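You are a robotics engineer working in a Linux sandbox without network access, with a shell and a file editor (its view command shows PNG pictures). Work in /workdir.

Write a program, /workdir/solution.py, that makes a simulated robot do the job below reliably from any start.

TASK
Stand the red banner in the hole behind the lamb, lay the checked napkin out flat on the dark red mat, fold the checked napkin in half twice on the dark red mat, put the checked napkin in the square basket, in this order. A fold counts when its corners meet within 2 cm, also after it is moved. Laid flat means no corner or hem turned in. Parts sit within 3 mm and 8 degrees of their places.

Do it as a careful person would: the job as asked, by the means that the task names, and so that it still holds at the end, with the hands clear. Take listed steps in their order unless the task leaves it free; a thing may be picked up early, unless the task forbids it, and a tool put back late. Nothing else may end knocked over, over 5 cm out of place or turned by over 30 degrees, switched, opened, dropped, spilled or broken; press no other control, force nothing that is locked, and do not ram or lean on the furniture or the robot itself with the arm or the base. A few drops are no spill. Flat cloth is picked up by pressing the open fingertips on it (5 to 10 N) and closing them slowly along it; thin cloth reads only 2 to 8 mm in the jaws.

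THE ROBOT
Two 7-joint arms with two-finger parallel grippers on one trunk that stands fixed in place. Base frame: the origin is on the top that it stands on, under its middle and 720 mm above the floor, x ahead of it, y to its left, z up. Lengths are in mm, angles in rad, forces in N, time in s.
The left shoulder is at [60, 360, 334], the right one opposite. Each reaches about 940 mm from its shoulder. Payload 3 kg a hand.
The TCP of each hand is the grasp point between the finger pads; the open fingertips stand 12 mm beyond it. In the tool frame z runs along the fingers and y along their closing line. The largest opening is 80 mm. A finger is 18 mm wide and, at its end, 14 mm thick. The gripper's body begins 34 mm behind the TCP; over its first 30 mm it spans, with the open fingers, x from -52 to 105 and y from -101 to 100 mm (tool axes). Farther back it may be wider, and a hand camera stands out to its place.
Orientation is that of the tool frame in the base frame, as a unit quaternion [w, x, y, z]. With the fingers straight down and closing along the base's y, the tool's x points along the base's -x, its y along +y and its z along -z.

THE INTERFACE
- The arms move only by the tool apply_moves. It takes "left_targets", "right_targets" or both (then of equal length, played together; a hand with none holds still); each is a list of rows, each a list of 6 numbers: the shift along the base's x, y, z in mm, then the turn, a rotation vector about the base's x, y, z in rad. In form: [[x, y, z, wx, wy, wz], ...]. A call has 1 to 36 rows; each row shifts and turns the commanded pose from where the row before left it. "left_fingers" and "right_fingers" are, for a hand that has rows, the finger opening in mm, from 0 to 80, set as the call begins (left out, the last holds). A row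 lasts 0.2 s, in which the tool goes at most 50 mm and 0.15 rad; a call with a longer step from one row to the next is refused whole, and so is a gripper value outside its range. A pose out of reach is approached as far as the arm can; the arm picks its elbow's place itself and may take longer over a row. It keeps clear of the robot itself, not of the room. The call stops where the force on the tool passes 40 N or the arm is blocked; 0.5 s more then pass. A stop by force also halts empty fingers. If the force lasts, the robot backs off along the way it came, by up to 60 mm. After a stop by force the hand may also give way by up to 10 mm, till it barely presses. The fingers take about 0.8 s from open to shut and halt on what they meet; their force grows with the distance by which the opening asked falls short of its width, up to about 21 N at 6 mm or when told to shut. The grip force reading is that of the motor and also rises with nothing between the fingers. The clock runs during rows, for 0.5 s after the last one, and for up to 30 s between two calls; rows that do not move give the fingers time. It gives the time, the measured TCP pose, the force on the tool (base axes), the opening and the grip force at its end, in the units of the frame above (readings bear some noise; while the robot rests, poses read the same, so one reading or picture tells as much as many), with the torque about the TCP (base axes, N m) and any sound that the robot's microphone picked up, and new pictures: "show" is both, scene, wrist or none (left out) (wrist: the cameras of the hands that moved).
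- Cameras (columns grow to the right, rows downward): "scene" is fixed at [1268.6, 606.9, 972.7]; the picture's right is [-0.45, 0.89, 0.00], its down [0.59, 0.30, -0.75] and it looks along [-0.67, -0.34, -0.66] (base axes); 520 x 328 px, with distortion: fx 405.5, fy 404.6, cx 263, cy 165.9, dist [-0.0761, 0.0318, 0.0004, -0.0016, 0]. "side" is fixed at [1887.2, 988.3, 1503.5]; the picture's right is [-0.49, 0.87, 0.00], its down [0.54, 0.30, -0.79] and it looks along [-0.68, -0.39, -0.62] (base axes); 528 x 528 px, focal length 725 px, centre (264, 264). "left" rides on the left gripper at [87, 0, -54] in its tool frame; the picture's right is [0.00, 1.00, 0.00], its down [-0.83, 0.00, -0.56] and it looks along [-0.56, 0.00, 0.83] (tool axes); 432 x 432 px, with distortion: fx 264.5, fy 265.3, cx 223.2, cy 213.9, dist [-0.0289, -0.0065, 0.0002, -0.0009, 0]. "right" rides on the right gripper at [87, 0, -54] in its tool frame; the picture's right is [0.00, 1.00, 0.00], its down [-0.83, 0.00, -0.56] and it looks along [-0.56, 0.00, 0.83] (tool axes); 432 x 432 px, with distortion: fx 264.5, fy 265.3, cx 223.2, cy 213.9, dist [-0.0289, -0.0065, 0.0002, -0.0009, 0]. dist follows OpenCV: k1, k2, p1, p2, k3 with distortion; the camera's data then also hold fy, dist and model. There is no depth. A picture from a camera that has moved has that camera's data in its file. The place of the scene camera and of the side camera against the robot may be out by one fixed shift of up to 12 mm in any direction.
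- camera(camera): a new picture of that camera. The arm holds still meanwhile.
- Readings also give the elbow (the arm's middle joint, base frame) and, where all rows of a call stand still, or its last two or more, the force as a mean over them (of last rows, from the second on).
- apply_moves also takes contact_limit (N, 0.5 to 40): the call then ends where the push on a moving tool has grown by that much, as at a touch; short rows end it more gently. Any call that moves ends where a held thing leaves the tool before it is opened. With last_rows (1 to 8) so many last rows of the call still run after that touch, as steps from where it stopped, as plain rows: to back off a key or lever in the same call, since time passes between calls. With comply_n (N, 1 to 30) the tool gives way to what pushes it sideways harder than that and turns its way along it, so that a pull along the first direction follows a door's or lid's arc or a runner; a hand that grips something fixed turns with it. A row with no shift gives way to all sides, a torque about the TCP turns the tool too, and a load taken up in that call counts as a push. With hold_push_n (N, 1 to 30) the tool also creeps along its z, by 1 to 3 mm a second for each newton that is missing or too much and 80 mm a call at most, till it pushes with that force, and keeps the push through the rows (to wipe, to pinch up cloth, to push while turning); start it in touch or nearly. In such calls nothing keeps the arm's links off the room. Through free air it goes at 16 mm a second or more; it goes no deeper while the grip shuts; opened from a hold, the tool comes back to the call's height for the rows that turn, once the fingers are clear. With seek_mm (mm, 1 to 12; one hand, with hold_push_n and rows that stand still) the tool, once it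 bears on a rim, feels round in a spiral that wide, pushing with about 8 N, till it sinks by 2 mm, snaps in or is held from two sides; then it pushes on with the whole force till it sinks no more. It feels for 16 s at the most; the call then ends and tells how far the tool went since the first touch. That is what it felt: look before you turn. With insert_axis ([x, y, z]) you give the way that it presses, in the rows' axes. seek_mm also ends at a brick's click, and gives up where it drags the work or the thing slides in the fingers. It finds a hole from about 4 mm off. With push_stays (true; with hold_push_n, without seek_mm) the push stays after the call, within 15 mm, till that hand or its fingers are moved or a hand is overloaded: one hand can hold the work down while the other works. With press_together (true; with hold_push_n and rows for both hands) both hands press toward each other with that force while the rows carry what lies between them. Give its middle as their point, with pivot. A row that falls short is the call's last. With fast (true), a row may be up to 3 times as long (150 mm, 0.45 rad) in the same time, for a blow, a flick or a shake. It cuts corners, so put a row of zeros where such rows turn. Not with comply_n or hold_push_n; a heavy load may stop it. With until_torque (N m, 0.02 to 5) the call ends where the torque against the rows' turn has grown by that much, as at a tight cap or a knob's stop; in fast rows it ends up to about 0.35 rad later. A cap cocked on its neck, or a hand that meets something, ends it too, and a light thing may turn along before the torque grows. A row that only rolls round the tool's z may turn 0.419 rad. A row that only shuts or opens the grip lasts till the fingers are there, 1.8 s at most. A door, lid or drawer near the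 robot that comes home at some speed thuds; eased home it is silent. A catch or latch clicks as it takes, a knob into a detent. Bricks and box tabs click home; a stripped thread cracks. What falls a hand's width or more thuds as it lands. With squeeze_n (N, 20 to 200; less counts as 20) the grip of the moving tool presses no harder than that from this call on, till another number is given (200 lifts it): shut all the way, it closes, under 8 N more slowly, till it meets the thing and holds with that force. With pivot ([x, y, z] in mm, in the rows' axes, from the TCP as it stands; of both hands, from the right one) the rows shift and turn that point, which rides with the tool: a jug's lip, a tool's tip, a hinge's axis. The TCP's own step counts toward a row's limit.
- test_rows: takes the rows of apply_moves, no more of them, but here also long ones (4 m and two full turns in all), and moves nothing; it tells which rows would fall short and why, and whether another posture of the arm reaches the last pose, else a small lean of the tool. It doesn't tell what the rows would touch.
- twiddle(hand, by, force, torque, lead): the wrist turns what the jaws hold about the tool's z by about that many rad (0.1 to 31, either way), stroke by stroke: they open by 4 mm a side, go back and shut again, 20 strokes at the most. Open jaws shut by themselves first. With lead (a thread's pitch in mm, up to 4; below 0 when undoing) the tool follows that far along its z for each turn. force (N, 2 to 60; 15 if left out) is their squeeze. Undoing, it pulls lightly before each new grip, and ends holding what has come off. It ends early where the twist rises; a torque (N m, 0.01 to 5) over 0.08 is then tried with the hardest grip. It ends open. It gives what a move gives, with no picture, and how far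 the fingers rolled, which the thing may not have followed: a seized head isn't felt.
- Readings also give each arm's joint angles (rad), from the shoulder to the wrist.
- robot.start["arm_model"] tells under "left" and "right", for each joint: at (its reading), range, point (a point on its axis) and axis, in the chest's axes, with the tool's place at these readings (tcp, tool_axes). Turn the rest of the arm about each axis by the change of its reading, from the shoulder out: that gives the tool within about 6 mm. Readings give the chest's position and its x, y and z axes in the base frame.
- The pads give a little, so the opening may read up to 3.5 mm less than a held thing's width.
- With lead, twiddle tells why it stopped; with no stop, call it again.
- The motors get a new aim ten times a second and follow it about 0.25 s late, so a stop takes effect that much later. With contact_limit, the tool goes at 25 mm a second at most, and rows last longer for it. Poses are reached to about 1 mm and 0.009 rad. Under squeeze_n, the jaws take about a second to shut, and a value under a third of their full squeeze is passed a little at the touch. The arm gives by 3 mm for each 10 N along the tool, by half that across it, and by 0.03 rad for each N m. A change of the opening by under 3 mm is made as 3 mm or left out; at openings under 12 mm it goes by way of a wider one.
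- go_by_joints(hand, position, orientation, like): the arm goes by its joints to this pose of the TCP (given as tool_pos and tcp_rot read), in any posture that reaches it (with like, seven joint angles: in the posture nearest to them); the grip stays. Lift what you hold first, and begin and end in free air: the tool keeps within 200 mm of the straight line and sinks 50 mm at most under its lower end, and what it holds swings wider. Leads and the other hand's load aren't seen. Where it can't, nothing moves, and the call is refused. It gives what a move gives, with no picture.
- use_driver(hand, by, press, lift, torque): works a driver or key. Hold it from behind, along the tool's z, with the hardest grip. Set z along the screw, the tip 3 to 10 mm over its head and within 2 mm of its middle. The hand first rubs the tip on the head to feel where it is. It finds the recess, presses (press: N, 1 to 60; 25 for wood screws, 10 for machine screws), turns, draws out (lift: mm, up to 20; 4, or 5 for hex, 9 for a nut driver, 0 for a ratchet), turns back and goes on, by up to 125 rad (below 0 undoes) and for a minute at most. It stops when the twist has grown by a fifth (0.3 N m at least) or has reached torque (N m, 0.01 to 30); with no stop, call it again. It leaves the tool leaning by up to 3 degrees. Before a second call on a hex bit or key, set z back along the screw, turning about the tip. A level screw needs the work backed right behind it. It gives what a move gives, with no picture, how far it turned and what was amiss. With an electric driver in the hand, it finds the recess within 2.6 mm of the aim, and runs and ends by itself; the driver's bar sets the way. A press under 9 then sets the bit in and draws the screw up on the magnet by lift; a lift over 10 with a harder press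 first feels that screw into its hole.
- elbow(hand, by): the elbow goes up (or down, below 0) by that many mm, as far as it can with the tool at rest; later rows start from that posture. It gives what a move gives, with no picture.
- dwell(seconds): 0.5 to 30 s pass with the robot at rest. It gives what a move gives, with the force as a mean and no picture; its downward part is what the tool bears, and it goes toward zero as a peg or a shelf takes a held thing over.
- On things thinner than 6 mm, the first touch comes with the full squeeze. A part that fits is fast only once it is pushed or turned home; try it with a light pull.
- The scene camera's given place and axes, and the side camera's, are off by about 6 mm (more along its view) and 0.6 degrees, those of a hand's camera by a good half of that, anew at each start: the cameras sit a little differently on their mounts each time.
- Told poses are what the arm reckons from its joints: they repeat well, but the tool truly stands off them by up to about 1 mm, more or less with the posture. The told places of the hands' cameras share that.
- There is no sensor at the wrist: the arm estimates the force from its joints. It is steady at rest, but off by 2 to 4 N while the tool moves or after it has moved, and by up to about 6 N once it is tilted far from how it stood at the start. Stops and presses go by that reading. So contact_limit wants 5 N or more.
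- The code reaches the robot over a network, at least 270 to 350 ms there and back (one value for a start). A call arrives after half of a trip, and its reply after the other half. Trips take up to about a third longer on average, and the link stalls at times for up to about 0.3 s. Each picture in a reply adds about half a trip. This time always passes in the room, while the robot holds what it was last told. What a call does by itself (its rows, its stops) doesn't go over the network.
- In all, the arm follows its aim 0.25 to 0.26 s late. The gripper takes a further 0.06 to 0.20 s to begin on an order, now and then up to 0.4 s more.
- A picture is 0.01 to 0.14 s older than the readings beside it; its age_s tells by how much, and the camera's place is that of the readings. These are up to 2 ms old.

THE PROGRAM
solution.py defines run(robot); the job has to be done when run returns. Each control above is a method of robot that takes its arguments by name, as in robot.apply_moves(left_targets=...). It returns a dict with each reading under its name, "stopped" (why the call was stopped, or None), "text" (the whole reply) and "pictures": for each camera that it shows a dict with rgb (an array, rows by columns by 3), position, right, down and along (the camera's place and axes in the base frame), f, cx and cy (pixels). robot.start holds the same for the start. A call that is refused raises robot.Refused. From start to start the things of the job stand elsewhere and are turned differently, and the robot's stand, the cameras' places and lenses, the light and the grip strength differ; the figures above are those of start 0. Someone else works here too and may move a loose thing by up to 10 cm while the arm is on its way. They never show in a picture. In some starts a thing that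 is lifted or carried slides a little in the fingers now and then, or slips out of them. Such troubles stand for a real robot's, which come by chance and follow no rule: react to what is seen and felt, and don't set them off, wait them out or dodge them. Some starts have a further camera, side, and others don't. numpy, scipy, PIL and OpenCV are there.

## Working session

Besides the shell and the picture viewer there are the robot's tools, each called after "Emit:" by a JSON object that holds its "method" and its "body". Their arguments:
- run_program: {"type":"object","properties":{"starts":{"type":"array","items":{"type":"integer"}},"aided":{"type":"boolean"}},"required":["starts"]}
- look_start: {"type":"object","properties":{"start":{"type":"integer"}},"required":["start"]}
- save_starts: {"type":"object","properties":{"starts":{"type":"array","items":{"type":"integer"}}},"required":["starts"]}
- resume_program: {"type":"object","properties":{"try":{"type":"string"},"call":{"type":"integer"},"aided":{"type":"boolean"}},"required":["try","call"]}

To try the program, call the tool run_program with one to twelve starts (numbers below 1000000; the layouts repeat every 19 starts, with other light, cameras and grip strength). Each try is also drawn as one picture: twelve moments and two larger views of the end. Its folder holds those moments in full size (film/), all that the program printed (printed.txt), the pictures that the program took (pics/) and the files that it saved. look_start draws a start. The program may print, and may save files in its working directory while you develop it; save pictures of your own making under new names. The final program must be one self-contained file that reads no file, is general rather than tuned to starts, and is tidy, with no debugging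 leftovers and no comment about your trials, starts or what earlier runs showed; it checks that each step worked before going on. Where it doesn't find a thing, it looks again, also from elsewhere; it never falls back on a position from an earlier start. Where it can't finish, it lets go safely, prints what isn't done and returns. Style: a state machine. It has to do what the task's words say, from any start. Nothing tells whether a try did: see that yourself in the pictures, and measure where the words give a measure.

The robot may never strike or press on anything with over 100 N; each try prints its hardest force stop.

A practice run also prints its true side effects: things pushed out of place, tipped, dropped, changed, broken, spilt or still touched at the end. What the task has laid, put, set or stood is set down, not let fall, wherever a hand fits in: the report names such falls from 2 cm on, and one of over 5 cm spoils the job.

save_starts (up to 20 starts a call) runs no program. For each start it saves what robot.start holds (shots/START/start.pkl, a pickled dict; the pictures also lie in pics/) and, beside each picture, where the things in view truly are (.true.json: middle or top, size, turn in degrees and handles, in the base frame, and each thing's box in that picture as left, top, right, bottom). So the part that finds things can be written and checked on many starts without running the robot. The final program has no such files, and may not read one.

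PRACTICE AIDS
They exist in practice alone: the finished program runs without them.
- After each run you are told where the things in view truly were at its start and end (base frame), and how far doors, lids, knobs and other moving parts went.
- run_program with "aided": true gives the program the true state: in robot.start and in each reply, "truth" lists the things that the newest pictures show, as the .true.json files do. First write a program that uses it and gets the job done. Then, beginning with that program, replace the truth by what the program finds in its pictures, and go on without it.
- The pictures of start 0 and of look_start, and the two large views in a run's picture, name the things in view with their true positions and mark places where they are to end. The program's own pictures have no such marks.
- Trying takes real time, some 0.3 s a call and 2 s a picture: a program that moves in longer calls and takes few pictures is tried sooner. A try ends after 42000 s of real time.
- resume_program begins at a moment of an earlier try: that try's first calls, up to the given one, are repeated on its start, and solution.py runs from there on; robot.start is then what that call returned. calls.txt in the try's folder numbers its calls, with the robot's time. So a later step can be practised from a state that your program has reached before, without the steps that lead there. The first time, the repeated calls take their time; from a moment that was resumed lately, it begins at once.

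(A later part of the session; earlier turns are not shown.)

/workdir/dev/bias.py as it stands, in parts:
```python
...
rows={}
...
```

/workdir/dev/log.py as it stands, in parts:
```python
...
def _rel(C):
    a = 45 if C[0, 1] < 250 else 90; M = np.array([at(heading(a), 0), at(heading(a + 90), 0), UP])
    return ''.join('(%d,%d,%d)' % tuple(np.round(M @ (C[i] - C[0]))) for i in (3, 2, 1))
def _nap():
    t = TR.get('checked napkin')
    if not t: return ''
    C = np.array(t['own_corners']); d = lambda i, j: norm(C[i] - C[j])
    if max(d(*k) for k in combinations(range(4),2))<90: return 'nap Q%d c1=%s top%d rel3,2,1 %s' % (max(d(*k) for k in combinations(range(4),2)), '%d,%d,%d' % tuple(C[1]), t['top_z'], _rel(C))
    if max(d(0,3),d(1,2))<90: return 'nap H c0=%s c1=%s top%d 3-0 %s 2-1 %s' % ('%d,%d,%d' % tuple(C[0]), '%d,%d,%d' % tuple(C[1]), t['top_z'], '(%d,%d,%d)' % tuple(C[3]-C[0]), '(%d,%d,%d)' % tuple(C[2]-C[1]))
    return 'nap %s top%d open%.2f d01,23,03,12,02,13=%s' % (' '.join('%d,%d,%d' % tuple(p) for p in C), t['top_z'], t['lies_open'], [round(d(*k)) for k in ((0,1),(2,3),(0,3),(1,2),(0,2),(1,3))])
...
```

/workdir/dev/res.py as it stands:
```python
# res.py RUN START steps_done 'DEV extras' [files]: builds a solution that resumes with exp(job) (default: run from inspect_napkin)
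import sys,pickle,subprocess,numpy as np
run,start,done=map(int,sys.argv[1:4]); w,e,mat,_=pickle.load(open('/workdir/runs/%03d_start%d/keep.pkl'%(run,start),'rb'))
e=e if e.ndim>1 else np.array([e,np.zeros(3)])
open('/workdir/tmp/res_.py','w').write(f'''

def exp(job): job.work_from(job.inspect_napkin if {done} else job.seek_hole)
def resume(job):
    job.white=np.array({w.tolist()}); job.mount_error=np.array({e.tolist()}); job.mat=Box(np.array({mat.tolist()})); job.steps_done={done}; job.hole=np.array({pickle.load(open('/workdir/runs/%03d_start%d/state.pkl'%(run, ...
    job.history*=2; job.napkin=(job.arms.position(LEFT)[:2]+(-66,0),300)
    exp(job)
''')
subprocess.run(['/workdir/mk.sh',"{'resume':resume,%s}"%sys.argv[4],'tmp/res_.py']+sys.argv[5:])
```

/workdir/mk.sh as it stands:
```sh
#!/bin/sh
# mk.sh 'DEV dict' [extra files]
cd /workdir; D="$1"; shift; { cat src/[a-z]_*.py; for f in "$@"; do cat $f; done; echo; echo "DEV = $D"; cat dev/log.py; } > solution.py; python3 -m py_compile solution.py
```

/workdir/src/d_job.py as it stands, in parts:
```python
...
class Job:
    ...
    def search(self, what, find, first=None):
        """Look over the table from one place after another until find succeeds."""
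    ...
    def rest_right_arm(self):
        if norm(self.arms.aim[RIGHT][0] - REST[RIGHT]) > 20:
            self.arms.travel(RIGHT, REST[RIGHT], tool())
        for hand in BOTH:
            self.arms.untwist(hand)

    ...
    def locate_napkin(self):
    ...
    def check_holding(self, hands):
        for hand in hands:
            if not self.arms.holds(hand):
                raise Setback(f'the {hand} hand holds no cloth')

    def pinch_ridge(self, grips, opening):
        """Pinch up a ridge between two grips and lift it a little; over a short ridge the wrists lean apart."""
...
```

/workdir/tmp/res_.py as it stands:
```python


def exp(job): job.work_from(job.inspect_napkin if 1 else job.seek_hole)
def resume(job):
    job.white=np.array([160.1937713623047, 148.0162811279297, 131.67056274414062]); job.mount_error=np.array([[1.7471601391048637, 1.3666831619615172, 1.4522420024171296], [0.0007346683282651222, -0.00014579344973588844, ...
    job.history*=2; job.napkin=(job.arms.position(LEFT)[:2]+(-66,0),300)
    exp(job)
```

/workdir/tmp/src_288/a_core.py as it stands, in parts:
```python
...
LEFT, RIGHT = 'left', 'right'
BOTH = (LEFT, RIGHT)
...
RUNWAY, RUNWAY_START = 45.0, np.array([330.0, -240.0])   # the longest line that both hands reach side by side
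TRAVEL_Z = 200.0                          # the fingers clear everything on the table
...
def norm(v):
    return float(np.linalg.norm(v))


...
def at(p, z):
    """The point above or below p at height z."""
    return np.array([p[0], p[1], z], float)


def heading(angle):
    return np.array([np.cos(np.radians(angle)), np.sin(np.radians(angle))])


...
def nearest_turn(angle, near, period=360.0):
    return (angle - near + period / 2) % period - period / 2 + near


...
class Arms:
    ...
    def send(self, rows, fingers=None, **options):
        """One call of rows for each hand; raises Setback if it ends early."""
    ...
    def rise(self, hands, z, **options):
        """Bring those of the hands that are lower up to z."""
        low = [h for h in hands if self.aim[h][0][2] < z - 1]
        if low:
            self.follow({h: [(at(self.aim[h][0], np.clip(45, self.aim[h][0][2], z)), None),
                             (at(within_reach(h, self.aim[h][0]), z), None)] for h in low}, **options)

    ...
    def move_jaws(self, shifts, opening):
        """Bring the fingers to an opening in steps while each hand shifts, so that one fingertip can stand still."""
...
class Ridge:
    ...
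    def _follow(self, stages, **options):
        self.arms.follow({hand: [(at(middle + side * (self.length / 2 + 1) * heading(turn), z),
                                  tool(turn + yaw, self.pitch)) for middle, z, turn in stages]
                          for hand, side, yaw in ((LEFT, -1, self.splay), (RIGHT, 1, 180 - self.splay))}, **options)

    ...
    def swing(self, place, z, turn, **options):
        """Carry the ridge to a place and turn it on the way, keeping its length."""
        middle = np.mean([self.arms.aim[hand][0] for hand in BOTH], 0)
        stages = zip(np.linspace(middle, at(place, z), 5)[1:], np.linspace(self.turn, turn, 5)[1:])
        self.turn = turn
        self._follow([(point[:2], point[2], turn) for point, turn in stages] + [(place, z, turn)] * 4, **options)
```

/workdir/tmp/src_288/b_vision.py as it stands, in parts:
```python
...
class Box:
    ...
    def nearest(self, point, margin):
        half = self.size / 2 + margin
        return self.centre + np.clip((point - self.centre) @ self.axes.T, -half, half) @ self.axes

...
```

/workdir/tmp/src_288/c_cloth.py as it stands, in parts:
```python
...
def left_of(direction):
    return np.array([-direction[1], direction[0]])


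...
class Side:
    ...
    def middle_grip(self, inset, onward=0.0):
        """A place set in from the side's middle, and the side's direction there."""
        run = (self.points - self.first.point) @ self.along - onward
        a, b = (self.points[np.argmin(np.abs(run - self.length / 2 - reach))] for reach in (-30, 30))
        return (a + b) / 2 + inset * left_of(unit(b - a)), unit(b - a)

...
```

View /workdir/tmp/m.png

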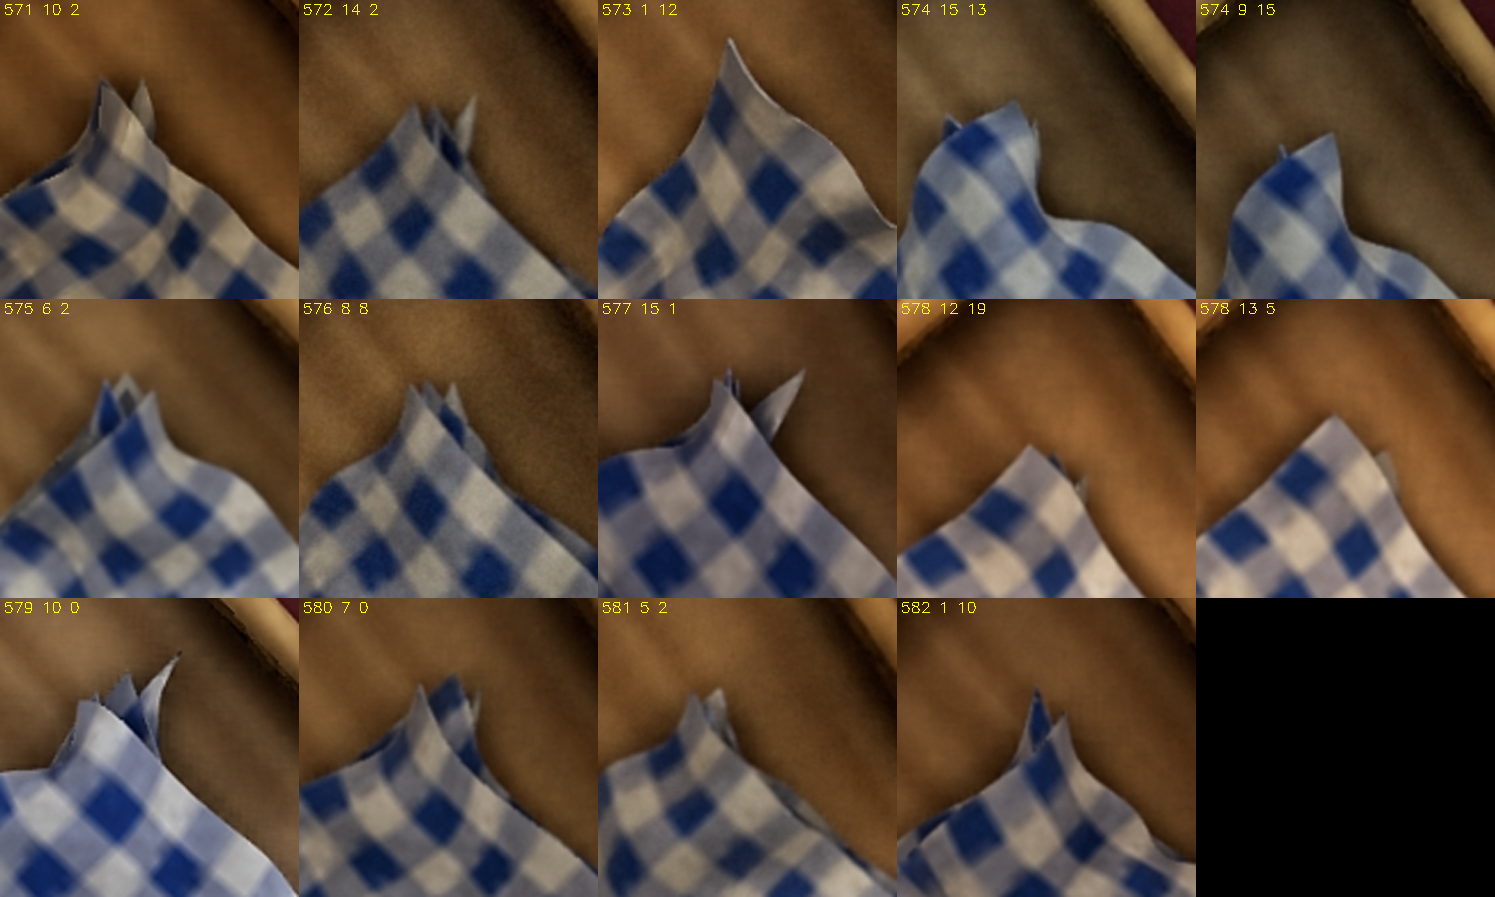

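```bash
cd /workdir && grep -l "gather_corners\|nip_corners\|release_corners" dev/x*.py | sort -V | tr '\n' ' '; echo; for n in 96 97 106; do echo "## $n"; grep -v "^$" dev/x$n.py | cut -c1-230 | head -34; done; for d in $(ls -d runs/2[0-6]*_start* | sort -V); do f=$d/printed.txt; if grep -qi "nip\|pull\|tug" $f 2>/dev/null; then echo "${d:5:3}"; fi; done | uniq -c | tr '\n' ' '
```

```text
dev/x54.py dev/x55.py dev/x57.py dev/x60.py dev/x63.py dev/x64.py dev/x66.py dev/x80.py dev/x81.py dev/x82.py dev/x83.py dev/x96.py dev/x97.py dev/x106.py 
## 96
def _cc(self):
    self.rest_right_arm()
    if self.locate_napkin().is_packet():
        close, course = self.look_at_corners()
        apart, raised = close.corner_gap(course), max(close.tip_height(self.napkin, course) - close.level, 0)
        self.gap = norm((apart, raised)); TRACE.append('a%.0fr%.0f' % (apart, raised))
        limits = (0, 0, 11, 15, 16, 17, np.inf) if self.basket and self.basket.holds(self.napkin.box.centre) else self.GAP_LIMITS
        if self.gap > limits[self.touch_ups]:
            self.touch_ups += 1
            return self.pat_corners if raised > max(apart, 12) else self.nip_corners
    self.touch_ups = 0
    return self.inspect_basket
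def _nc(self):
    measured = self.history[-2] == 'check_corners'
    inset = np.interp(self.gap, (19, 26), ((2, 5, 8)[(int(self.mat.centre[0] * 10) + self.touch_ups) % 3], 12)) if measured else 9
    TRACE.append('i%.0f' % inset)
    self.gather_corners(inset); self.release_corners()
    return self.check_corners
Job.check_corners = _cc; Job.nip_corners = _nc; _wrap('check_corners'); _wrap('nip_corners')
## 97
VAR = [(5, 0.8), (10, 0.2), (5, -0.4), (10, 0.8), (5, 0.2), (10, -0.4)]
X = {'n': 0, 'clear': None}
def _cc(self):
    self.rest_right_arm()
    if self.locate_napkin().is_packet():
        close, course = self.look_at_corners()
        fine = find_napkin(close.view, [self.mat, self.basket], close.level, 120, 0.5, thinnest=1.5)
        apart = (fine or close).corner_gap(course)
        raised = max(close.tip_height(self.napkin, course) - close.level, 0) / TIP_SEEN
        self.gap = norm((apart, raised))
        if self.basket and self.basket.holds(self.napkin.box.centre):
            if X['n'] == 6: return None
            return self.nip_corners if self.history[-2] == 'pat_corners' or apart > 15 else self.pat_corners
        if self.gap > self.GAP_LIMITS[self.touch_ups]:
            self.touch_ups += 1
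            return self.pat_corners if raised > max(apart, 14) else self.nip_corners
    self.touch_ups = 0
    return self.inspect_basket
_nc0 = Job.nip_corners
def _nc(self):
    if not (self.basket and self.basket.holds(self.napkin.box.centre)): return _nc0(self)
    inset, X['clear'] = VAR[(int(self.mat.centre[0] * 10) + X['n']) % 6]; X['n'] += 1
    LOG('VAR', inset, X['clear'], NCALL[0])
    try: self.gather_corners(inset); self.release_corners()
    finally: X['clear'] = None
    return self.check_corners
def _g(self, hand, place, inward, pitch, opening):
    level = self.ground(place)
    clearance = 0.8 if level > MAT_TOP else 0.3 if can_press(hand, place) else 0.5
    if X['clear'] is not None: clearance = X['clear']
    for attempt in range(3):
        pose = place + 5 * attempt * heading(inward), tool(inward, pitch)
        self.pinch({hand: pose}, min(opening + 8 * attempt, 80), level, 0.4 * attempt - clearance)
        if self.arms.opening(hand) > 1.45: break
## 106
_cc = Job.check_corners
def check_corners(self):
    inside = 'lay_in_basket' in self.history and 'return_basket' not in self.history
    if not inside: return _cc(self)
    done = self.history[self.history.index('lay_in_basket'):].count('nip_corners')
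    self.touch_ups = min(done, 1); _cc(self)
    if done < 2: self.touch_ups = 1; return self.nip_corners
    raise Stop
Job.check_corners = check_corners
     12 208      12 218      12 222      12 223       1 224       1 225       1 226       1 228       1 229       1 230       1 231       1 232      12 233       1 241      12 242       1 243      11 245       1 248      12 262      12 264      11 268 
```

```bash
cd /workdir && for n in 63 64 66 80 81 82 83; do echo "## $n"; grep -E "shift|gather_corners\(|set_fingers|move_jaws|arms.go|VAR|PAR" dev/x$n.py | sed 's/^ *//' | cut -c1-170 | head -9; done; cat dev/x104.py | cut -c1-160 | head -20; grep -n "def PAR" -A6 dev/log.py | cut -c1-200; grep -n "^def run" -A22 dev/log.py | cut -c1-200
```

```text
## 63
def gather_corners(self, inset): return _gc(self, PAR('take', 10) if inset == 7 else inset)
if STATE[0] == 'take_open_edge' and len(waypoints) == 8 and PAR('push', 0):
waypoints = list(waypoints) + [(waypoints[-1][0] + PAR('push', 0), waypoints[-1][1])]; step = step + [2]
for inset in PAR('seq', []):
self.gather_corners(inset); self.release_corners(); mark(self, 'N%d' % inset)
## 64
cures = PAR('cures', []); i = 0
else: a = [3, 9, 3][k % 3] if k else PAR('first_', 3)
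else: self.gather_corners(a); self.release_corners()
## 66
left = self.gather_corners(9.5); peek(self, 'grip')
arms.go(LEFT, at(left, self.ground(left) + 20), tool(facing - 75, -23)); peek(self, 'turned')
arms.shift({RIGHT: 4 * UP})
arms.set_fingers([RIGHT], 24)
arms.shift({RIGHT: at(80 * heading(ridge.turn), 50)})
arms.go(LEFT, at(arms.aim[LEFT][0], floor + 16), tool(facing - 45, 5)); peek(self, 'back')
arms.set_fingers([LEFT], 28); peek(self, 'open')
## 80
Job.gather_corners = lambda self, inset: _gc(self, PAR('inset', 9.5) if inset == 9.5 else inset)
## 81
job.gather_corners(inset); TRACE.append('nip%g w%.1f' % (inset, job.arms.opening(LEFT))); job.release_corners(); job.check_corners()
## 82
job.gather_corners(inset); job.release_corners()
if drag: arms.shift({LEFT: at(drag * heading(course), 0)}, step=2)
place = job.gather_corners(inset); arms = job.arms; yaw = bearing(arms.aim[LEFT][1][:, 1]) - 90
arms.go(LEFT, at(place - pull * heading(yaw), job.ground(place) + 15.5), tool(yaw, pitch), step=3)
job.napkin = (np.array(PAR('near', (590, 25))), 220); job.arms.send({LEFT: [np.zeros(6)]}, show='both')
## 83
self.gather_corners(9); self.release_corners(); show(self, 'M nip')

def spread_napkin(self):
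    arms, hem = self.arms, self.napkin.best_hem(self.trailing)
    ridge = self.pinch_ridge(hem.corner_grips(), 47)
    aside = 90 if nearest_turn(hem.facing - ridge.turn, 0) > 0 else -90
    facing = -90 if aside < 0 else 90 if ridge.turn > -30 else 0
    place = self.work_place(-160 if facing == 90 else -100)
    ridge.swing(place - 30 * heading(facing), 200, facing - aside, step=25)
    ridge.lead(place, facing, [(-170, 310), (-170, 310)], step=25)
    self.check_holding(BOTH)
    descent = (-170, 270), (-125, 225), (45, 75), (108, 36), (98, 25), (100, 20), (100, 16), (112, 16)
    ridge.lead(place, facing, descent, step=[20, 20, 20, 20, 4, 2, 0.8, 4])
    arms.move_jaws({h: at(38 * heading(facing), 0) for h in BOTH}, 66)
    arms.rise(BOTH, TRAVEL_Z, step=25)
    self.napkin, self.trailing = (place, 425), facing + 180
    return self.inspect_napkin
Job.spread_napkin = spread_napkin
def exp(job):
    job.trailing = 180; job.work_from(job.inspect_napkin)
64:def PAR(name, default):
65-    if '=' in name: LOG('   ', name); TRACE.append(name)
66-    V = DEV.get('V', [{}]); return V[CYCLE[0] % len(V)].get(name, DEV.get(name, default))
67-LAY = {0: {'plaster lamb': [226.0, 230.0], 'dark red mat': [447.0, -151.0], 'banner block': [432.0, 241.0]}, 1: {'plaster lamb': [292.0, 217.0], 'dark red mat': [414.0, -150.0], 'banner block': [43
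68-def run(robot):
69-    if 'R' in DEV:
70-        T = {t['name']: t['centre'][:2] for t in robot.start['truth'] if 'centre' in t}
68:def run(robot):
69-    if 'R' in DEV:
70-        T = {t['name']: t['centre'][:2] for t in robot.start['truth'] if 'centre' in t}
71-        lay = min(LAY, key=lambda s: np.mean([norm(np.subtract(T[n], p)) for n, p in LAY[s].items() if n in T]))
72-        DEV.update(DEV['R'][(lay - DEV['first']) % 19 % len(DEV['R'])]); TRACE.append(str(DEV['R'][(lay - DEV['first']) % 19 % len(DEV['R'])]).replace("'", '').replace(' ', ''))
73-        LOG('PARS', TRACE[-1])
74-    job = Job(robot); t0 = time.time()
75-    try:
76-        if 'resume' in DEV: DEV['resume'](job)
77-        else: job.run()
78-    except Stop: pass
79-    except Exception: print(traceback.format_exc()[-900:])
80-    print(*TRACE, 't=%.0f' % job.arms.reply['t'], 'real %.0f' % (time.time() - t0))
81-    pickle.dump((job.white, job.mount_error, job.mat and job.mat.corners(), KEEP), open('keep.pkl', 'wb'))
```

```bash
cd /workdir && cat >> dev/bias.py <<'E'
D={k:dict(v) for k,v in rows.items()}
q=lambda R:max(np.linalg.norm(a-b) for a,b in combinations(R,2))
for a,b in (('1 fold','2 nip'),('1 fold','3 laid'),('2 nip','3 laid')):
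    S=[s for s in D[b] if s in D[a]]
    X,Y=(np.array([[*(D[k][s][0]-D[k][s][1:].mean(0))[:2],q(D[k][s])] for s in S]) for k in (a,b))
    print(a,b,[round(np.corrcoef(X[:,i],Y[:,i])[0,1],2) for i in range(3)])
for s,R in rows['3 laid']:
    if q(R)>15.5:
        i,j=max(combinations(range(4),2),key=lambda k:np.linalg.norm(R[k[0]]-R[k[1]])); print(s,round(q(R)),i,j,R[i]-R[j],'nip',round(q(D['2 nip'][s])),D['2 nip'][s][i]-D['2 nip'][s][j])
E
python3 dev/bias.py 264 268 282 | tail -19; grep -A40 "== take_open_edge" runs/282_start561/log.txt | cut -c1-150 | head -44; grep -H "== lay_in_basket" runs/282*/log.txt runs/268*/log.txt | sed 's/runs.//; s/.log.txt:== lay_in_basket after call//' | tr '\n' ';'
```

```text
   c2 [-1.  -1.5  0.2] sd [1.7 3.2 4.3]
   c3 [ 0.2 -0.5 -3. ] sd [1.4 2.3 1.8]
1 fold 2 nip [np.float64(0.45), np.float64(0.65), np.float64(0.27)]
1 fold 3 laid [np.float64(0.31), np.float64(0.37), np.float64(-0.03)]
2 nip 3 laid [np.float64(0.64), np.float64(0.47), np.float64(0.43)]
507 20 0 1 [16 11 -4] nip 12 [ 5  8 -7]
516 17 1 2 [15  8  2] nip 12 [0 2 7]
521 16 2 3 [-1 11 11] nip 13 [-2  8  7]
528 21 0 1 [11 17 -7] nip 12 [ 6  8 -6]
549 17 2 3 [-5 14  9] nip 10 [-4  9  1]
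551 20 0 2 [ 8 10 16] nip 19 [ 5 16  2]
557 23 0 2 [ -9  12 -17] nip 10 [ 1  1 -7]
560 16 0 1 [13  8  4] nip 9 [ 5  6 -4]
561 21 0 1 [ 6 18 10] nip 7 [ 0  6 -1]
562 16 0 1 [11 11  5] nip 7 [ 4  6 -1]
563 20 0 1 [  8  13 -13] nip 12 [ 1  6 -3]
564 19 1 3 [-11  11  11] nip 11 [2 7 8]
565 19 1 3 [  9 -11  13] nip 19 [16  5  9]
567 19 0 3 [ 3 10 16] nip 16 [ 4 16  0]
== take_open_edge after call 112
  #113 t363 l [420.1, -126.7, 67.9] F[-1, 1, -1] w80.1 j-0.1 
  #114 t365 l [367.1, -125.1, 48.7] F[-1, -1, -1] w50.0 j-0.1 
  #115 t368 l [368.7, -126.4, 17.0] F[0, -1, 0] w50.0 j-0.1 
  #116 t371 l [368.6, -126.3, 17.1] F[0, -1, 0] w2.8 j-0.1 
  #117 t372 l [368.9, -126.5, 21.0] F[-1, -1, -2] w2.8 j-0.1 
  #118 t374 l [369.0, -127.1, 23.1] F[1, -3, 1] w2.8 j-0.4 
  #119 t378 r [488.1, -244.8, 90.1] F[0, -1, -1] w28.0 j-0.5 
  #120 t380 r [460.0, -216.4, 49.4] F[-2, 0, 0] w56.0 j-0.4 
  #121 t383 r [459.3, -216.4, 18.6] F[0, 0, 0] w56.0 j-0.3 
  #122 t385 r [459.4, -216.5, 19.1] F[1, 0, 2] w0.0 j-0.3 
  #123 t387 r [458.4, -211.1, 48.9] F[0, -1, -1] w64.4 j-0.3 
  #124 t390 r [460.5, -211.4, 18.5] F[0, 0, -1] w64.4 j-0.3 
  #125 t392 r [460.3, -211.2, 18.8] F[-2, 2, 1] w1.8 j-0.3 
  #126 t393 r [460.5, -211.5, 23.2] F[-1, 0, -1] w1.8 j-0.3 
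  #127 t395 l [369.6, -128.2, 32.7] F[1, -4, 0] w2.8 j-0.4 | r [459.0, -215.8, 34.7] F[0, 0, 0] w1.8 j-0.3 
  #128 t400 l [470.9, -30.6, 204.2] F[1, -3, 0] w2.8 j-0.7 | r [559.9, -118.4, 205.1] F[0, 1, 0] w1.8 j-0.4 
  #129 t408 l [576.8, 80.9, 114.2] F[2, -3, 0] w2.8 j-0.3 | r [667.8, -12.0, 116.9] F[-1, 2, -1] w1.8 j-0.3 
  #130 t413 l [526.6, 31.8, 25.5] F[2, -4, 0] w2.8 j-0.1 | r [617.2, -61.1, 26.8] F[-1, 1, 0] w1.8 j-0.2 
  #131 t414 r [617.2, -61.0, 26.8] F[0, 0, 0] w23.8 j-0.2 
  #132 t416 r [616.7, -61.3, 100.2] F[-1, 0, -2] w23.8 j-0.3 
  #133 t417 r [673.1, -118.9, 150.3] F[0, 0, -2] w23.8 j-0.3 
  #134 t419 l [526.4, 32.2, 25.3] F[0, -1, 1] w2.8 j-0.4 
  #135 t421 l [526.3, 32.1, 25.2] F[0, -1, -1] w44.4 j-0.4 
  #136 t422 l [526.4, 32.2, 68.9] F[-1, 1, -2] w44.4 j-0.4 
== check_corners after call 136
  #137 t427 r [521.3, -480.3, 301.4] F[-1, 0, 0] w23.8 j-0.7 
  #138 untwist right [0.51, -0.236, -0.74, 2.346, -0.187, 0.983, -0.113] [-0.284, -0.178, 0.028, 2.36, 0.007, 0.96, -0.264]
  #139 t432 l [677.7, 24.1, 210.3] F[0, 2, 0] w80.1 j-0.4 
      nap Q21 c1=518,14,10 top35 rel3,2,1 (2,-12,-7)(-6,-5,-5)(-6,-18,-10)
  #140 t434 l [565.3, 36.6, 67.8] F[0, 0, -1] w80.1 j-0.4 
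   seen share 0.227 box [157. 152.] sides [(146, 9, 86, 2), (163, 8, 89, 6), (130, 13, 81, 3), (149, 5, 69, -2)] corners [[619.0, -68.0], [711.0, 44.0
== nip_corners after call 140
  #141 t437 l [565.7, 36.0, 68.6] F[-1, 2, -2] w80.1 j-0.4 
  #142 t439 l [522.5, 21.1, 53.3] F[0, -1, 0] w47.9 j-0.5 
  #143 t442 l [521.8, 21.4, 22.0] F[-1, 0, 1] w47.9 j-0.4 
  #144 t445 l [522.2, 21.3, 22.2] F[-2, -1, 2] w3.8 j-0.4 
  #145 t446 l [522.4, 21.1, 25.7] F[0, -2, 1] w3.8 j-0.4 
  #146 t447 l [522.4, 21.1, 25.6] F[0, -2, 1] w44.1 j-0.4 
  #147 t449 l [521.9, 21.3, 69.5] F[0, 0, -1] w44.1 j-0.5 
== check_corners after call 147
282_start559 116;282_start560 116;282_start561 112;282_start562 115;282_start563 153;282_start564 112;282_start565 207;282_start566 113;282_start567 115;282_start568 112;282_start569 113;282_start570 114;268_start547 121;268_start548 115;268_start549 112;268_start550 112;268_start551 113;268_start552 124;268_start553 112;268_start554 137;268_start556 114;268_start557 116;268_start558 113;
```

```bash
cd /workdir && cat > dev/trn.py <<'E'
import glob,re,sys
for d in sorted(glob.glob('runs/*_start*')):
    n=int(d.split('/')[1].split('_')[0])
    if n not in map(int,sys.argv[1:]): continue
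    out=[];act=None
    for l in open(d+'/log.txt'):
        if l.startswith('=='):
            a={'lay_in_basket':'L','nip_corners':'n','pat_corners':'p','return_basket':'R'}.get(l.split()[1])
            if a and (out or a=='L'): act=a
        m=re.search(r'nap Q(\d+)',l)
        if m and act: out.append(act+m[1]); act=None
    if len(out)>2 or n==268: print(d[-3:],*out,end=' | ')
E
python3 dev/trn.py 233 242 245 262 264 268; echo; grep -n "def look_from" -A16 src/d_job.py; grep -n "def tool" -A8 src/a_core.py; grep -n "def set_fingers" -A10 src/a_core.py
```

```text
449 L13 R12 R12 | 450 L17 R17 R15 R14 R15 | 466 L12 R11 R10 | 468 L23 n12 R15 | 472 L9 R6 R7 R6 R7 | 474 L12 R13 R13 | 479 L14 R14 R14 | 483 L10 R15 R15 | 
83:    def look_from(self, camera, yaw, pitch):
84-        rotation, fingers = tool(yaw, pitch), None if self.arms.holds(LEFT) else 80
85-        self.arms.travel(LEFT, camera - rotation @ CAMERA_IN_TOOL, rotation, fingers=fingers, picture=True)
86-        return self.view()
87-
88-    def look_down(self, place, height, yaw=0.0, pitch=CAMERA_TILT):
89-        return self.look_from(at(place, height), yaw, pitch)
90-
91-    def search(self, what, find, first=None):
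92-        """Look over the table from one place after another until find succeeds."""
93-        middle = -150.0 if self.mat is None else self.mat.centre[1]
94-        places = [(x, middle + y) for x, y in ((440, 480), (540, 380), (420, 250), (420, 60), (400, 600))]
95-        for place in ([] if first is None else [within_reach(LEFT, first, 0, 520)]) + places:
96-            found = find(self.look_down(place, 520))
97-            if found is not None:
98-                return found
99-        raise Setback(f'{what} is not to be seen')
95:def tool(yaw=0.0, pitch=0.0):
96-    """Fingers down and closing across the yaw's heading; pitch leans the wrist along it."""
97-    turn = Rotation.from_euler('ZY', [yaw, pitch], degrees=True).as_matrix()
98-    return turn @ np.diag([-1.0, 1.0, -1.0])
99-
100-
101-def easy_yaw(hand, place):
102-    """The middle of the yaws that a hand can take over a place."""
103-    return bearing(place[:2] - SHOULDER[hand]) + (-45 if hand == LEFT else 45)
237:    def set_fingers(self, hands, opening):
238-        with suppress(Slipped):
239-            self.send({h: [np.zeros(6)] for h in hands}, opening)
240-
241-    def move_jaws(self, shifts, opening):
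242-        """Bring the fingers to an opening in steps while each hand shifts, so that one fingertip can stand still."""
243-        now = max(self.opening(h) for h in shifts)
244-        steps = max(1, int(abs(opening - now) / 11.5))
245-        for width in np.linspace(now, opening, steps + 1)[1:]:
246-            with suppress(Slipped):
247-                self.follow({h: [(self.aim[h][0] + d / steps, None), (None, None)] for h, d in shifts.items()},Traceback (most recent call last):
  File "/workdir/dev/trn.py", line 6, in <module>
    for l in open(d+'/log.txt'):
             ~~~~^^^^^^^^^^^^^^
FileNotFoundError: [Errno 2] No such file or directory: 'runs/262_start496/log.txt'
```

```bash
cd /workdir && python3 dev/trn.py 264 268; echo; for s in 561 563 564 565 567; do grep -B5 "== check_corners" runs/282_start$s/log.txt | grep -A1 " r .* w23" | tail -1 | sed "s/^/$s/"; done; for s in 551 557; do grep -B5 "== check_corners" runs/268_start$s/log.txt | grep -A1 " r .* w2[34]" | tail -1 | sed "s/^/$s/"; done
```

```text
507 L19 n14 n18 p21 n24 p25 n26 p26 n26 p26 n25 | 508 L10 p16 n7 p11 n7 p10 n3 p7 n12 p12 n17 p12 n19 | 516 L17 n15 n11 p22 n16 p12 n15 p13 n17 p15 n19 | 517 L8 p29 n12 p20 n11 p16 n11 p16 n17 p16 n16 p17 n16 | 518 L12 p13 n9 p10 n9 p14 n19 p15 n29 p23 n21 n35 | 519 L12 p16 n13 p16 n15 p18 n17 p17 n17 p17 n17 p17 n24 | 520 L12 p13 n10 p14 n16 n16 n17 n15 n14 | 521 L15 p13 n15 p15 n17 p17 n16 p15 n23 p16 n17 n22 | 523 L12 p20 n17 p17 n24 n22 n28 n42 n28 | 527 L6 p14 n7 p18 n16 p19 n11 p14 n18 p19 n16 p21 n18 | 528 L21 n19 n20 p16 n29 n23 p24 n23 p20 n29 | 530 L14 p8 n11 p14 n5 p10 n12 p16 n10 p13 n18 p17 n22 | 547 L6 R5 | 548 L13 R12 | 549 L16 R16 | 550 L14 n8 R9 | 551 L20 R20 | 552 L5 R5 | 553 L11 R11 | 554 L14 R15 | 555 | 556 L14 R15 | 557 L22 n27 n23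 n22 R21 | 558 L13 R12 | 
561  #134 t419 l [526.4, 32.2, 25.3] F[0, -1, 1] w2.8 j-0.4 
564  #131 t414 l [527.8, 30.0, 26.3] F[3, 0, 0] w2.6 j-0.3 
567  #134 t419 l [521.2, 32.0, 26.0] F[0, -2, 1] w2.0 j-0.4 
551  #132 t431 l [525.5, 31.8, 25.8] F[0, 0, 2] w3.2 j-0.4 
557  #135 t440 l [523.9, 64.4, 25.5] F[-2, 0, 2] w2.6 j-0.5 
```

```bash
cd /workdir && grep -H "== fold_again\|== fold_once" runs/282_start56{1,4,7}/log.txt | sed 's/runs.//; s/.log.txt:==//' | tr '\n' ';'; cat > dev/x111.py <<'E'

def _peek(self, tag):
    self.arms.send({LEFT: [[0] * 6]}, show='both')
    C = np.array(TR['checked napkin']['own_corners']); print(tag, _rel(C), end=' ')
def _fa(self):
    hems, arms = self.napkin.side(90), self.arms
    grip, _ = hems.middle_grip(PAR('inset', 4), PAR('on', 1))
    opposite = grip + 124 * left_of(hems.along) + PAR('skew', 3) * hems.along
    ridge = self.pinch_ridge([(grip, hems.along), (opposite, hems.along)], 46)
    start, facing, drop = self.mat.nearest(RUNWAY_START, -45), RUNWAY, 150
    self.arms.rise(BOTH, drop + 20, step=18)
    ridge.length += PAR('taut', 0); ridge.splay = PAR('splay', 0); ridge.pitch += PAR('pitch', 0)
    ridge.swing(start, drop + 20, nearest_turn(facing + 90, -45, 180), step=20)
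    self.check_holding(BOTH)
    if PAR('peek', 1): _peek(self, 'hang')
    descent = drop * np.array([(0.07, 1.03), (0.47, 0.88), (0.8, 0.67), (1.1, 0.39)])
    way = [*descent, (drop + 45, 30), (drop + 65, 24), (drop + 75, 22)]
    side, turn = PAR('side', [0] * 7), PAR('turn', [0] * 7)
    ridge._follow([(start + d * heading(facing) + s * heading(facing + 90), z, ridge.turn + t) for (d, z), s, t in zip(way, side, turn)], step=[14] * 6 + [4])
    if PAR('peek', 1): _peek(self, 'down')
    self.arms.move_jaws({h: at(10 * heading(facing), 0) for h in BOTH}, 28)
    self.arms.rise(BOTH, TRAVEL_Z, step=25)
    self.napkin, self.trailing = (start + 160 * heading(RUNWAY), 220), RUNWAY + 135
    return self.inspect_napkin
def exp(job):
    job.locate_napkin(); print(_nap()); _fa(job); job.rest_right_arm(); job.locate_napkin(); print(_nap())
E
python3 dev/res.py 282 561 3 "" dev/x111.py
```

```text
282_start561 fold_once after call 63;282_start561 fold_again after call 77;282_start564 fold_once after call 63;282_start564 fold_again after call 77;282_start567 fold_once after call 65;282_start567 fold_again after call 79;
```

Emit:
{"method": "resume_program", "body": {"try": "282_start561", "call": 77, "aided": true}}

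```text
start 561: the program ran to its end; ended at 297 s after 18 calls; force stops 0; side effects: none; picture: runs/289_start561/film.png
truly, at the start (base frame, mm): plaster lamb middle [241.0, 214.0, 40.0], turned 162.0 degrees; easter banner middle [447.0, 212.0, 73.0], turned -98.0 degrees; checked napkin middle [599.0, 322.0, 11.0], its own corners [[504.0, 440.0, 1.0], [507.0, 224.0, 1.0], [690.0, 192.0, 1.0], [683.0, 427.0, 1.0]], 48% lying open; dark red mat top [405.0, -152.0, 4.0], turned -91.0 degrees; square basket top [361.0, 413.0, 5.0], turned -90.0 degrees; square basket middle [361.0, 413.0, 15.0], turned -90.0 degrees; banner block middle [451.0, 239.0, 12.0], turned -98.0 degrees; white egg middle [546.0, 742.0, 71.0], turned 0.0 degrees; white egg middle [494.0, 794.0, 71.0], turned 0.0 degrees; dye bowl middle [290.0, 750.0, 80.0], turned 0.0 degrees; dark red mat middle [405.0, -152.0, 2.0], turned -91.0 degrees; boiled egg tray middle [520.0, 820.0, 50.0], turned 90.0 degrees; white egg middle [546.0, 846.0, 71.0], turned 0.0 degrees
truly, at the end (base frame, mm): plaster lamb middle [242.0, 214.0, 40.0], turned 162.0 degrees; easter banner middle [304.0, 181.0, 71.0], turned -44.0 degrees; checked napkin middle [460.0, -125.0, 12.0], its own corners [[377.0, -134.0, 5.0], [363.0, -127.0, 8.0], [359.0, -137.0, 6.0], [364.0, -141.0, 5.0]], 27% lying open; dark red mat top [405.0, -152.0, 4.0], turned -91.0 degrees; square basket top [361.0, 413.0, 5.0], turned -90.0 degrees; dark red mat middle [405.0, -152.0, 2.0], turned -91.0 degrees; small t-shirt middle [369.0, -584.0, 52.0], its own corners (two of the hem, then the upper outer ends) [[479.0, -559.0, 55.0], [476.0, -634.0, 49.0], [397.0, -651.0, 51.0], [400.0, -521.0,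 52.0]], the middle of its top edge [480.0, -582.0, 51.0], 29% lying open; folded t-shirt middle [376.0, -582.0, 31.0], turned -89.0 degrees; folded t-shirt middle [387.0, -589.0, 10.0], turned -91.0 degrees; banner block middle [451.0, 239.0, 12.0], turned -98.0 degrees
nap H c0=626,13,5 c1=327,12,6 top17 3-0 (-6,-7,0) 2-1 (-4,-1,-1)
hang (0,16,-10)(-14,11,-8)(-16,16,5) down (-15,2,0)(-16,7,1)(-6,12,2) nap Q18 c1=363,-127,8 top30 rel3,2,1 (-14,4,0)(-15,11,1)(-5,15,3)
t=297 real 152
```

```bash
cd /workdir && python3 dev/res.py 282 561 3 "'on':6,'skew':-7" dev/x111.py
```

```text
(no output)
```

Emit:
{"method": "resume_program", "body": {"try": "282_start561", "call": 77, "aided": true}}

```text
start 561: the program ran to its end; ended at 300 s after 18 calls; force stops 0; side effects: none; picture: runs/290_start561/film.png
truly, at the start (base frame, mm): plaster lamb middle [241.0, 214.0, 40.0], turned 162.0 degrees; easter banner middle [447.0, 212.0, 73.0], turned -98.0 degrees; checked napkin middle [599.0, 322.0, 11.0], its own corners [[504.0, 440.0, 1.0], [507.0, 224.0, 1.0], [690.0, 192.0, 1.0], [683.0, 427.0, 1.0]], 48% lying open; dark red mat top [405.0, -152.0, 4.0], turned -91.0 degrees; square basket top [361.0, 413.0, 5.0], turned -90.0 degrees; square basket middle [361.0, 413.0, 15.0], turned -90.0 degrees; banner block middle [451.0, 239.0, 12.0], turned -98.0 degrees; white egg middle [546.0, 742.0, 71.0], turned 0.0 degrees; white egg middle [494.0, 794.0, 71.0], turned 0.0 degrees; dye bowl middle [290.0, 750.0, 80.0], turned 0.0 degrees; dark red mat middle [405.0, -152.0, 2.0], turned -91.0 degrees; boiled egg tray middle [520.0, 820.0, 50.0], turned 90.0 degrees; white egg middle [546.0, 846.0, 71.0], turned 0.0 degrees
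truly, at the end (base frame, mm): plaster lamb middle [242.0, 214.0, 40.0], turned 162.0 degrees; easter banner middle [304.0, 181.0, 71.0], turned -44.0 degrees; checked napkin middle [461.0, -132.0, 7.0], its own corners [[369.0, -133.0, 5.0], [356.0, -134.0, 6.0], [351.0, -137.0, 5.0], [372.0, -147.0, 5.0]], 29% lying open; dark red mat top [405.0, -152.0, 4.0], turned -91.0 degrees; square basket top [361.0, 413.0, 5.0], turned -90.0 degrees; dark red mat middle [405.0, -152.0, 2.0], turned -91.0 degrees; small t-shirt middle [369.0, -584.0, 52.0], its own corners (two of the hem, then the upper outer ends) [[479.0, -559.0, 55.0], [476.0, -634.0, 49.0], [397.0, -651.0, 51.0], [400.0, -521.0, 52.0]], the middle of its top edge [480.0, -582.0, 51.0], 29% lying open; folded t-shirt middle [376.0, -582.0, 31.0], turned -89.0 degrees; folded t-shirt middle [387.0, -589.0, 10.0], turned -91.0 degrees; banner block middle [451.0, 239.0, 12.0], turned -98.0 degrees
nap H c0=626,13,5 c1=327,12,6 top17 3-0 (-6,-7,0) 2-1 (-4,-1,-1)
hang (1,-9,-3)(-25,4,-3)(-22,-1,5) down (-9,-12,0)(-17,8,0)(-11,6,1) nap Q23 c1=356,-134,6 top24 rel3,2,1 (-8,-12,0)(-16,10,0)(-10,8,1)
t=299 real 142
```

```bash
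cd /workdir && grep -A17 "== fold_again" runs/282_start561/log.txt | cut -c1-150; grep "#" runs/289_start561/log.txt | cut -c1-150 | sed -n 2,16p; sed -n '/^class Ridge/,$p' src/a_core.py | tail -14; grep -n "def check_holding" -A6 src/d_job.py
```

```text
== fold_again after call 77
  #78 t248 l [472.1, 12.4, 199.6] F[0, -2, 0] w45.5 j0.6 
  #79 t253 r [468.0, -112.1, 197.9] F[1, 0, -1] w46.2 j-0.2 
  #80 t255 l [472.1, 12.8, 50.2] F[0, -3, 1] w45.5 j0.5 | r [467.8, -113.0, 48.3] F[0, 0, 1] w46.2 j-0.1 
  #81 t258 l [473.1, 11.0, 20.1] F[1, -2, 6] w45.5 j0.5 | r [470.6, -111.4, 20.2] F[2, 1, 3] w46.2 j-0.1 
  #82 t265 l [473.5, 10.9, 19.9] F[0, -3, 6] w2.8 j0.5 | r [470.5, -111.6, 20.1] F[0, 0, 6] w2.1 j-0.1 
  #83 t266 l [472.7, 11.6, 33.8] F[2, -3, 0] w2.4 j0.5 | r [469.6, -111.9, 34.1] F[1, 0, -1] w2.1 j-0.1 
  #84 t269 l [472.1, 11.3, 170.7] F[2, -2, 0] w2.8 j0.6 | r [469.7, -111.6, 170.5] F[0, 2, 0] w2.1 j-0.2 
  #85 t274 l [286.0, -196.1, 170.0] F[2, -2, 0] w2.4 j-0.3 | r [374.4, -283.9, 170.3] F[-1, 1, 1] w2.1 j-0.5 
  #86 t280 l [445.4, -37.7, 25.3] F[0, -7, 8] w3.5 j-0.2 | r [534.5, -125.1, 22.6] F[1, -1, 3] w2.1 j-0.3 
  #87 t281 l [448.8, -32.3, 21.5] F[1, -4, 0] w15.4 j-0.1 | r [537.5, -121.4, 22.5] F[2, 0, 2] w16.1 j-0.3 
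  #88 t282 l [451.7, -29.1, 21.6] F[1, -5, 1] w28.3 j-0.1 | r [540.9, -117.5, 22.4] F[0, 0, 0] w28.0 j-0.3 
  #89 t284 l [452.2, -28.5, 199.0] F[2, -2, 1] w28.3 j0.4 | r [541.3, -118.0, 200.4] F[-1, 0, 0] w28.0 j-0.3 
== inspect_napkin after call 89
  #90 t290 r [520.3, -479.0, 300.7] F[0, 0, 0] w28.0 j-0.5 
  #91 t293 l [509.8, -126.5, 210.8] F[1, -1, 0] w80.1 j0.3 
      nap Q18 c1=360,-135,8 top30 rel3,2,1 (-6,-16,0)(-11,-13,2)(-6,-17,3)
   seen share 0.254 box [157. 161.] sides [(156, 9, 99, 5), (141, 7, 92, 6), (161, 13, 133, 7), (130, 7, 93, 2)] corners [[555.0, -142.0], [456.0, -21
  #2 t248 l [522.1, -60.5, 275.2] F[0, 0, -2] w79.4 j0.3 
  #3 t252 l [473.0, 12.4, 199.5] F[2, -3, -1] w45.5 j0.6 
  #4 t257 r [470.5, -112.3, 200.4] F[0, 1, 0] w46.2 j-0.2 
  #5 t259 l [473.1, 12.4, 49.5] F[-1, -1, 1] w45.5 j0.6 | r [470.7, -112.5, 51.2] F[1, -1, -1] w46.2 j-0.1 
  #6 t263 l [473.7, 12.1, 19.9] F[0, -3, 7] w45.5 j0.6 | r [471.4, -112.2, 20.0] F[0, 0, 6] w45.1 j-0.1 
  #7 t266 l [473.1, 11.1, 20.1] F[1, -3, 5] w2.1 j0.5 | r [471.0, -111.0, 20.4] F[-1, 2, 6] w2.8 j-0.1 
  #8 t268 l [473.5, 11.0, 33.7] F[2, -5, -1] w2.1 j0.5 | r [471.3, -111.6, 33.9] F[0, 2, 1] w2.1 j-0.1 
  #9 t270 l [473.6, 11.4, 170.1] F[0, -4, 0] w2.1 j0.6 | r [471.0, -111.8, 171.0] F[0, 3, 1] w2.1 j-0.2 
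  #10 t275 l [285.3, -196.1, 170.5] F[7, -4, 0] w2.1 j-0.3 | r [374.5, -284.3, 169.9] F[-2, 2, 2] w2.1 j-0.4 
  #11 t276 l [285.3, -196.1, 170.6] F[7, -4, 0] w2.1 j-0.3 
  #12 t282 l [444.9, -37.1, 23.5] F[3, -8, 3] w2.1 j-0.2 | r [534.0, -124.4, 23.3] F[-5, 2, 4] w2.4 j-0.2 
  #13 t283 l [444.9, -37.1, 23.7] F[3, -8, 3] w2.1 j-0.2 
  #14 t284 l [447.6, -32.2, 22.1] F[0, -4, 3] w15.0 j-0.2 | r [538.2, -122.2, 23.0] F[-1, -1, 1] w15.4 j-0.2 
  #15 t286 l [451.4, -28.9, 22.5] F[1, -4, 2] w28.3 j-0.1 | r [541.5, -118.4, 22.8] F[-1, -1, 0] w28.3 j-0.2 
  #16 t288 l [450.9, -28.2, 199.2] F[1, -3, 0] w28.3 j0.5 | r [541.0, -118.3, 199.3] F[0, 0, 1] w28.3 j-0.3 
        self.arms.follow({hand: [(at(middle + side * (self.length / 2 + 1) * heading(turn), z),
                                  tool(turn + yaw, self.pitch)) for middle, z, turn in stages]
                          for hand, side, yaw in ((LEFT, -1, self.splay), (RIGHT, 1, 180 - self.splay))}, **options)

    def lead(self, origin, facing, waypoints, **options):
        """Lead the ridge's middle through waypoints: how far from the origin toward facing, and how high."""
        self._follow([(origin + ahead * heading(facing), z, self.turn) for ahead, z in waypoints], **options)

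    def swing(self, place, z, turn, **options):
        """Carry the ridge to a place and turn it on the way, keeping its length."""
        middle = np.mean([self.arms.aim[hand][0] for hand in BOTH], 0)
        stages = zip(np.linspace(middle, at(place, z), 5)[1:], np.linspace(self.turn, turn, 5)[1:])
        self.turn = turn
        self._follow([(point[:2], point[2], turn) for point, turn in stages] + [(place, z, turn)] * 4, **options)
334:    def check_holding(self, hands):
335-        for hand in hands:
336-            if not self.arms.holds(hand):
337-                raise Setback(f'the {hand} hand holds no cloth')
338-
339-    def pinch_ridge(self, grips, opening):
340-        """Pinch up a ridge between two grips and lift it a little; over a short ridge the wrists lean apart."""
```

```bash
cd /workdir && grep "nap H" runs/282_start561/log.txt | head -1; python3 dev/res.py 282 561 3 "'peek':0" dev/x111.py
```

```text
      nap H c0=626,13,5 c1=327,12,6 top17 3-0 (-6,-7,0) 2-1 (-4,-1,-1)
```

Emit:
{"method": "resume_program", "body": {"try": "282_start561", "call": 77, "aided": true}}

```text
start 561: the program ran to its end; ended at 298 s after 16 calls; force stops 0; side effects: none; picture: runs/291_start561/film.png
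truly, at the start (base frame, mm): plaster lamb middle [241.0, 214.0, 40.0], turned 162.0 degrees; easter banner middle [447.0, 212.0, 73.0], turned -98.0 degrees; checked napkin middle [599.0, 322.0, 11.0], its own corners [[504.0, 440.0, 1.0], [507.0, 224.0, 1.0], [690.0, 192.0, 1.0], [683.0, 427.0, 1.0]], 48% lying open; dark red mat top [405.0, -152.0, 4.0], turned -91.0 degrees; square basket top [361.0, 413.0, 5.0], turned -90.0 degrees; square basket middle [361.0, 413.0, 15.0], turned -90.0 degrees; banner block middle [451.0, 239.0, 12.0], turned -98.0 degrees; white egg middle [546.0, 742.0, 71.0], turned 0.0 degrees; white egg middle [494.0, 794.0, 71.0], turned 0.0 degrees; dye bowl middle [290.0, 750.0, 80.0], turned 0.0 degrees; dark red mat middle [405.0, -152.0, 2.0], turned -91.0 degrees; boiled egg tray middle [520.0, 820.0, 50.0], turned 90.0 degrees; white egg middle [546.0, 846.0, 71.0], turned 0.0 degrees
truly, at the end (base frame, mm): plaster lamb middle [242.0, 214.0, 40.0], turned 162.0 degrees; easter banner middle [304.0, 181.0, 71.0], turned -44.0 degrees; checked napkin middle [453.0, -129.0, 12.0], its own corners [[347.0, -116.0, 5.0], [360.0, -135.0, 8.0], [356.0, -138.0, 7.0], [355.0, -133.0, 5.0]], 27% lying open; dark red mat top [405.0, -152.0, 4.0], turned -91.0 degrees; square basket top [361.0, 413.0, 5.0], turned -90.0 degrees; dark red mat middle [405.0, -152.0, 2.0], turned -91.0 degrees; small t-shirt middle [369.0, -584.0, 52.0], its own corners (two of the hem, then the upper outer ends) [[479.0, -559.0, 55.0], [476.0, -634.0, 49.0], [397.0, -651.0, 51.0], [400.0, -521.0, 52.0]], the middle of its top edge [480.0, -582.0, 51.0], 29% lying open; folded t-shirt middle [376.0, -582.0, 31.0], turned -89.0 degrees; folded t-shirt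 middle [387.0, -589.0, 10.0], turned -91.0 degrees; banner block middle [451.0, 239.0, 12.0], turned -98.0 degrees
nap H c0=626,13,5 c1=327,12,6 top17 3-0 (-6,-7,0) 2-1 (-4,-1,-1)
nap Q23 c1=360,-135,8 top31 rel3,2,1 (-6,-18,0)(-9,-22,2)(-4,-23,3)
t=297 real 137
```

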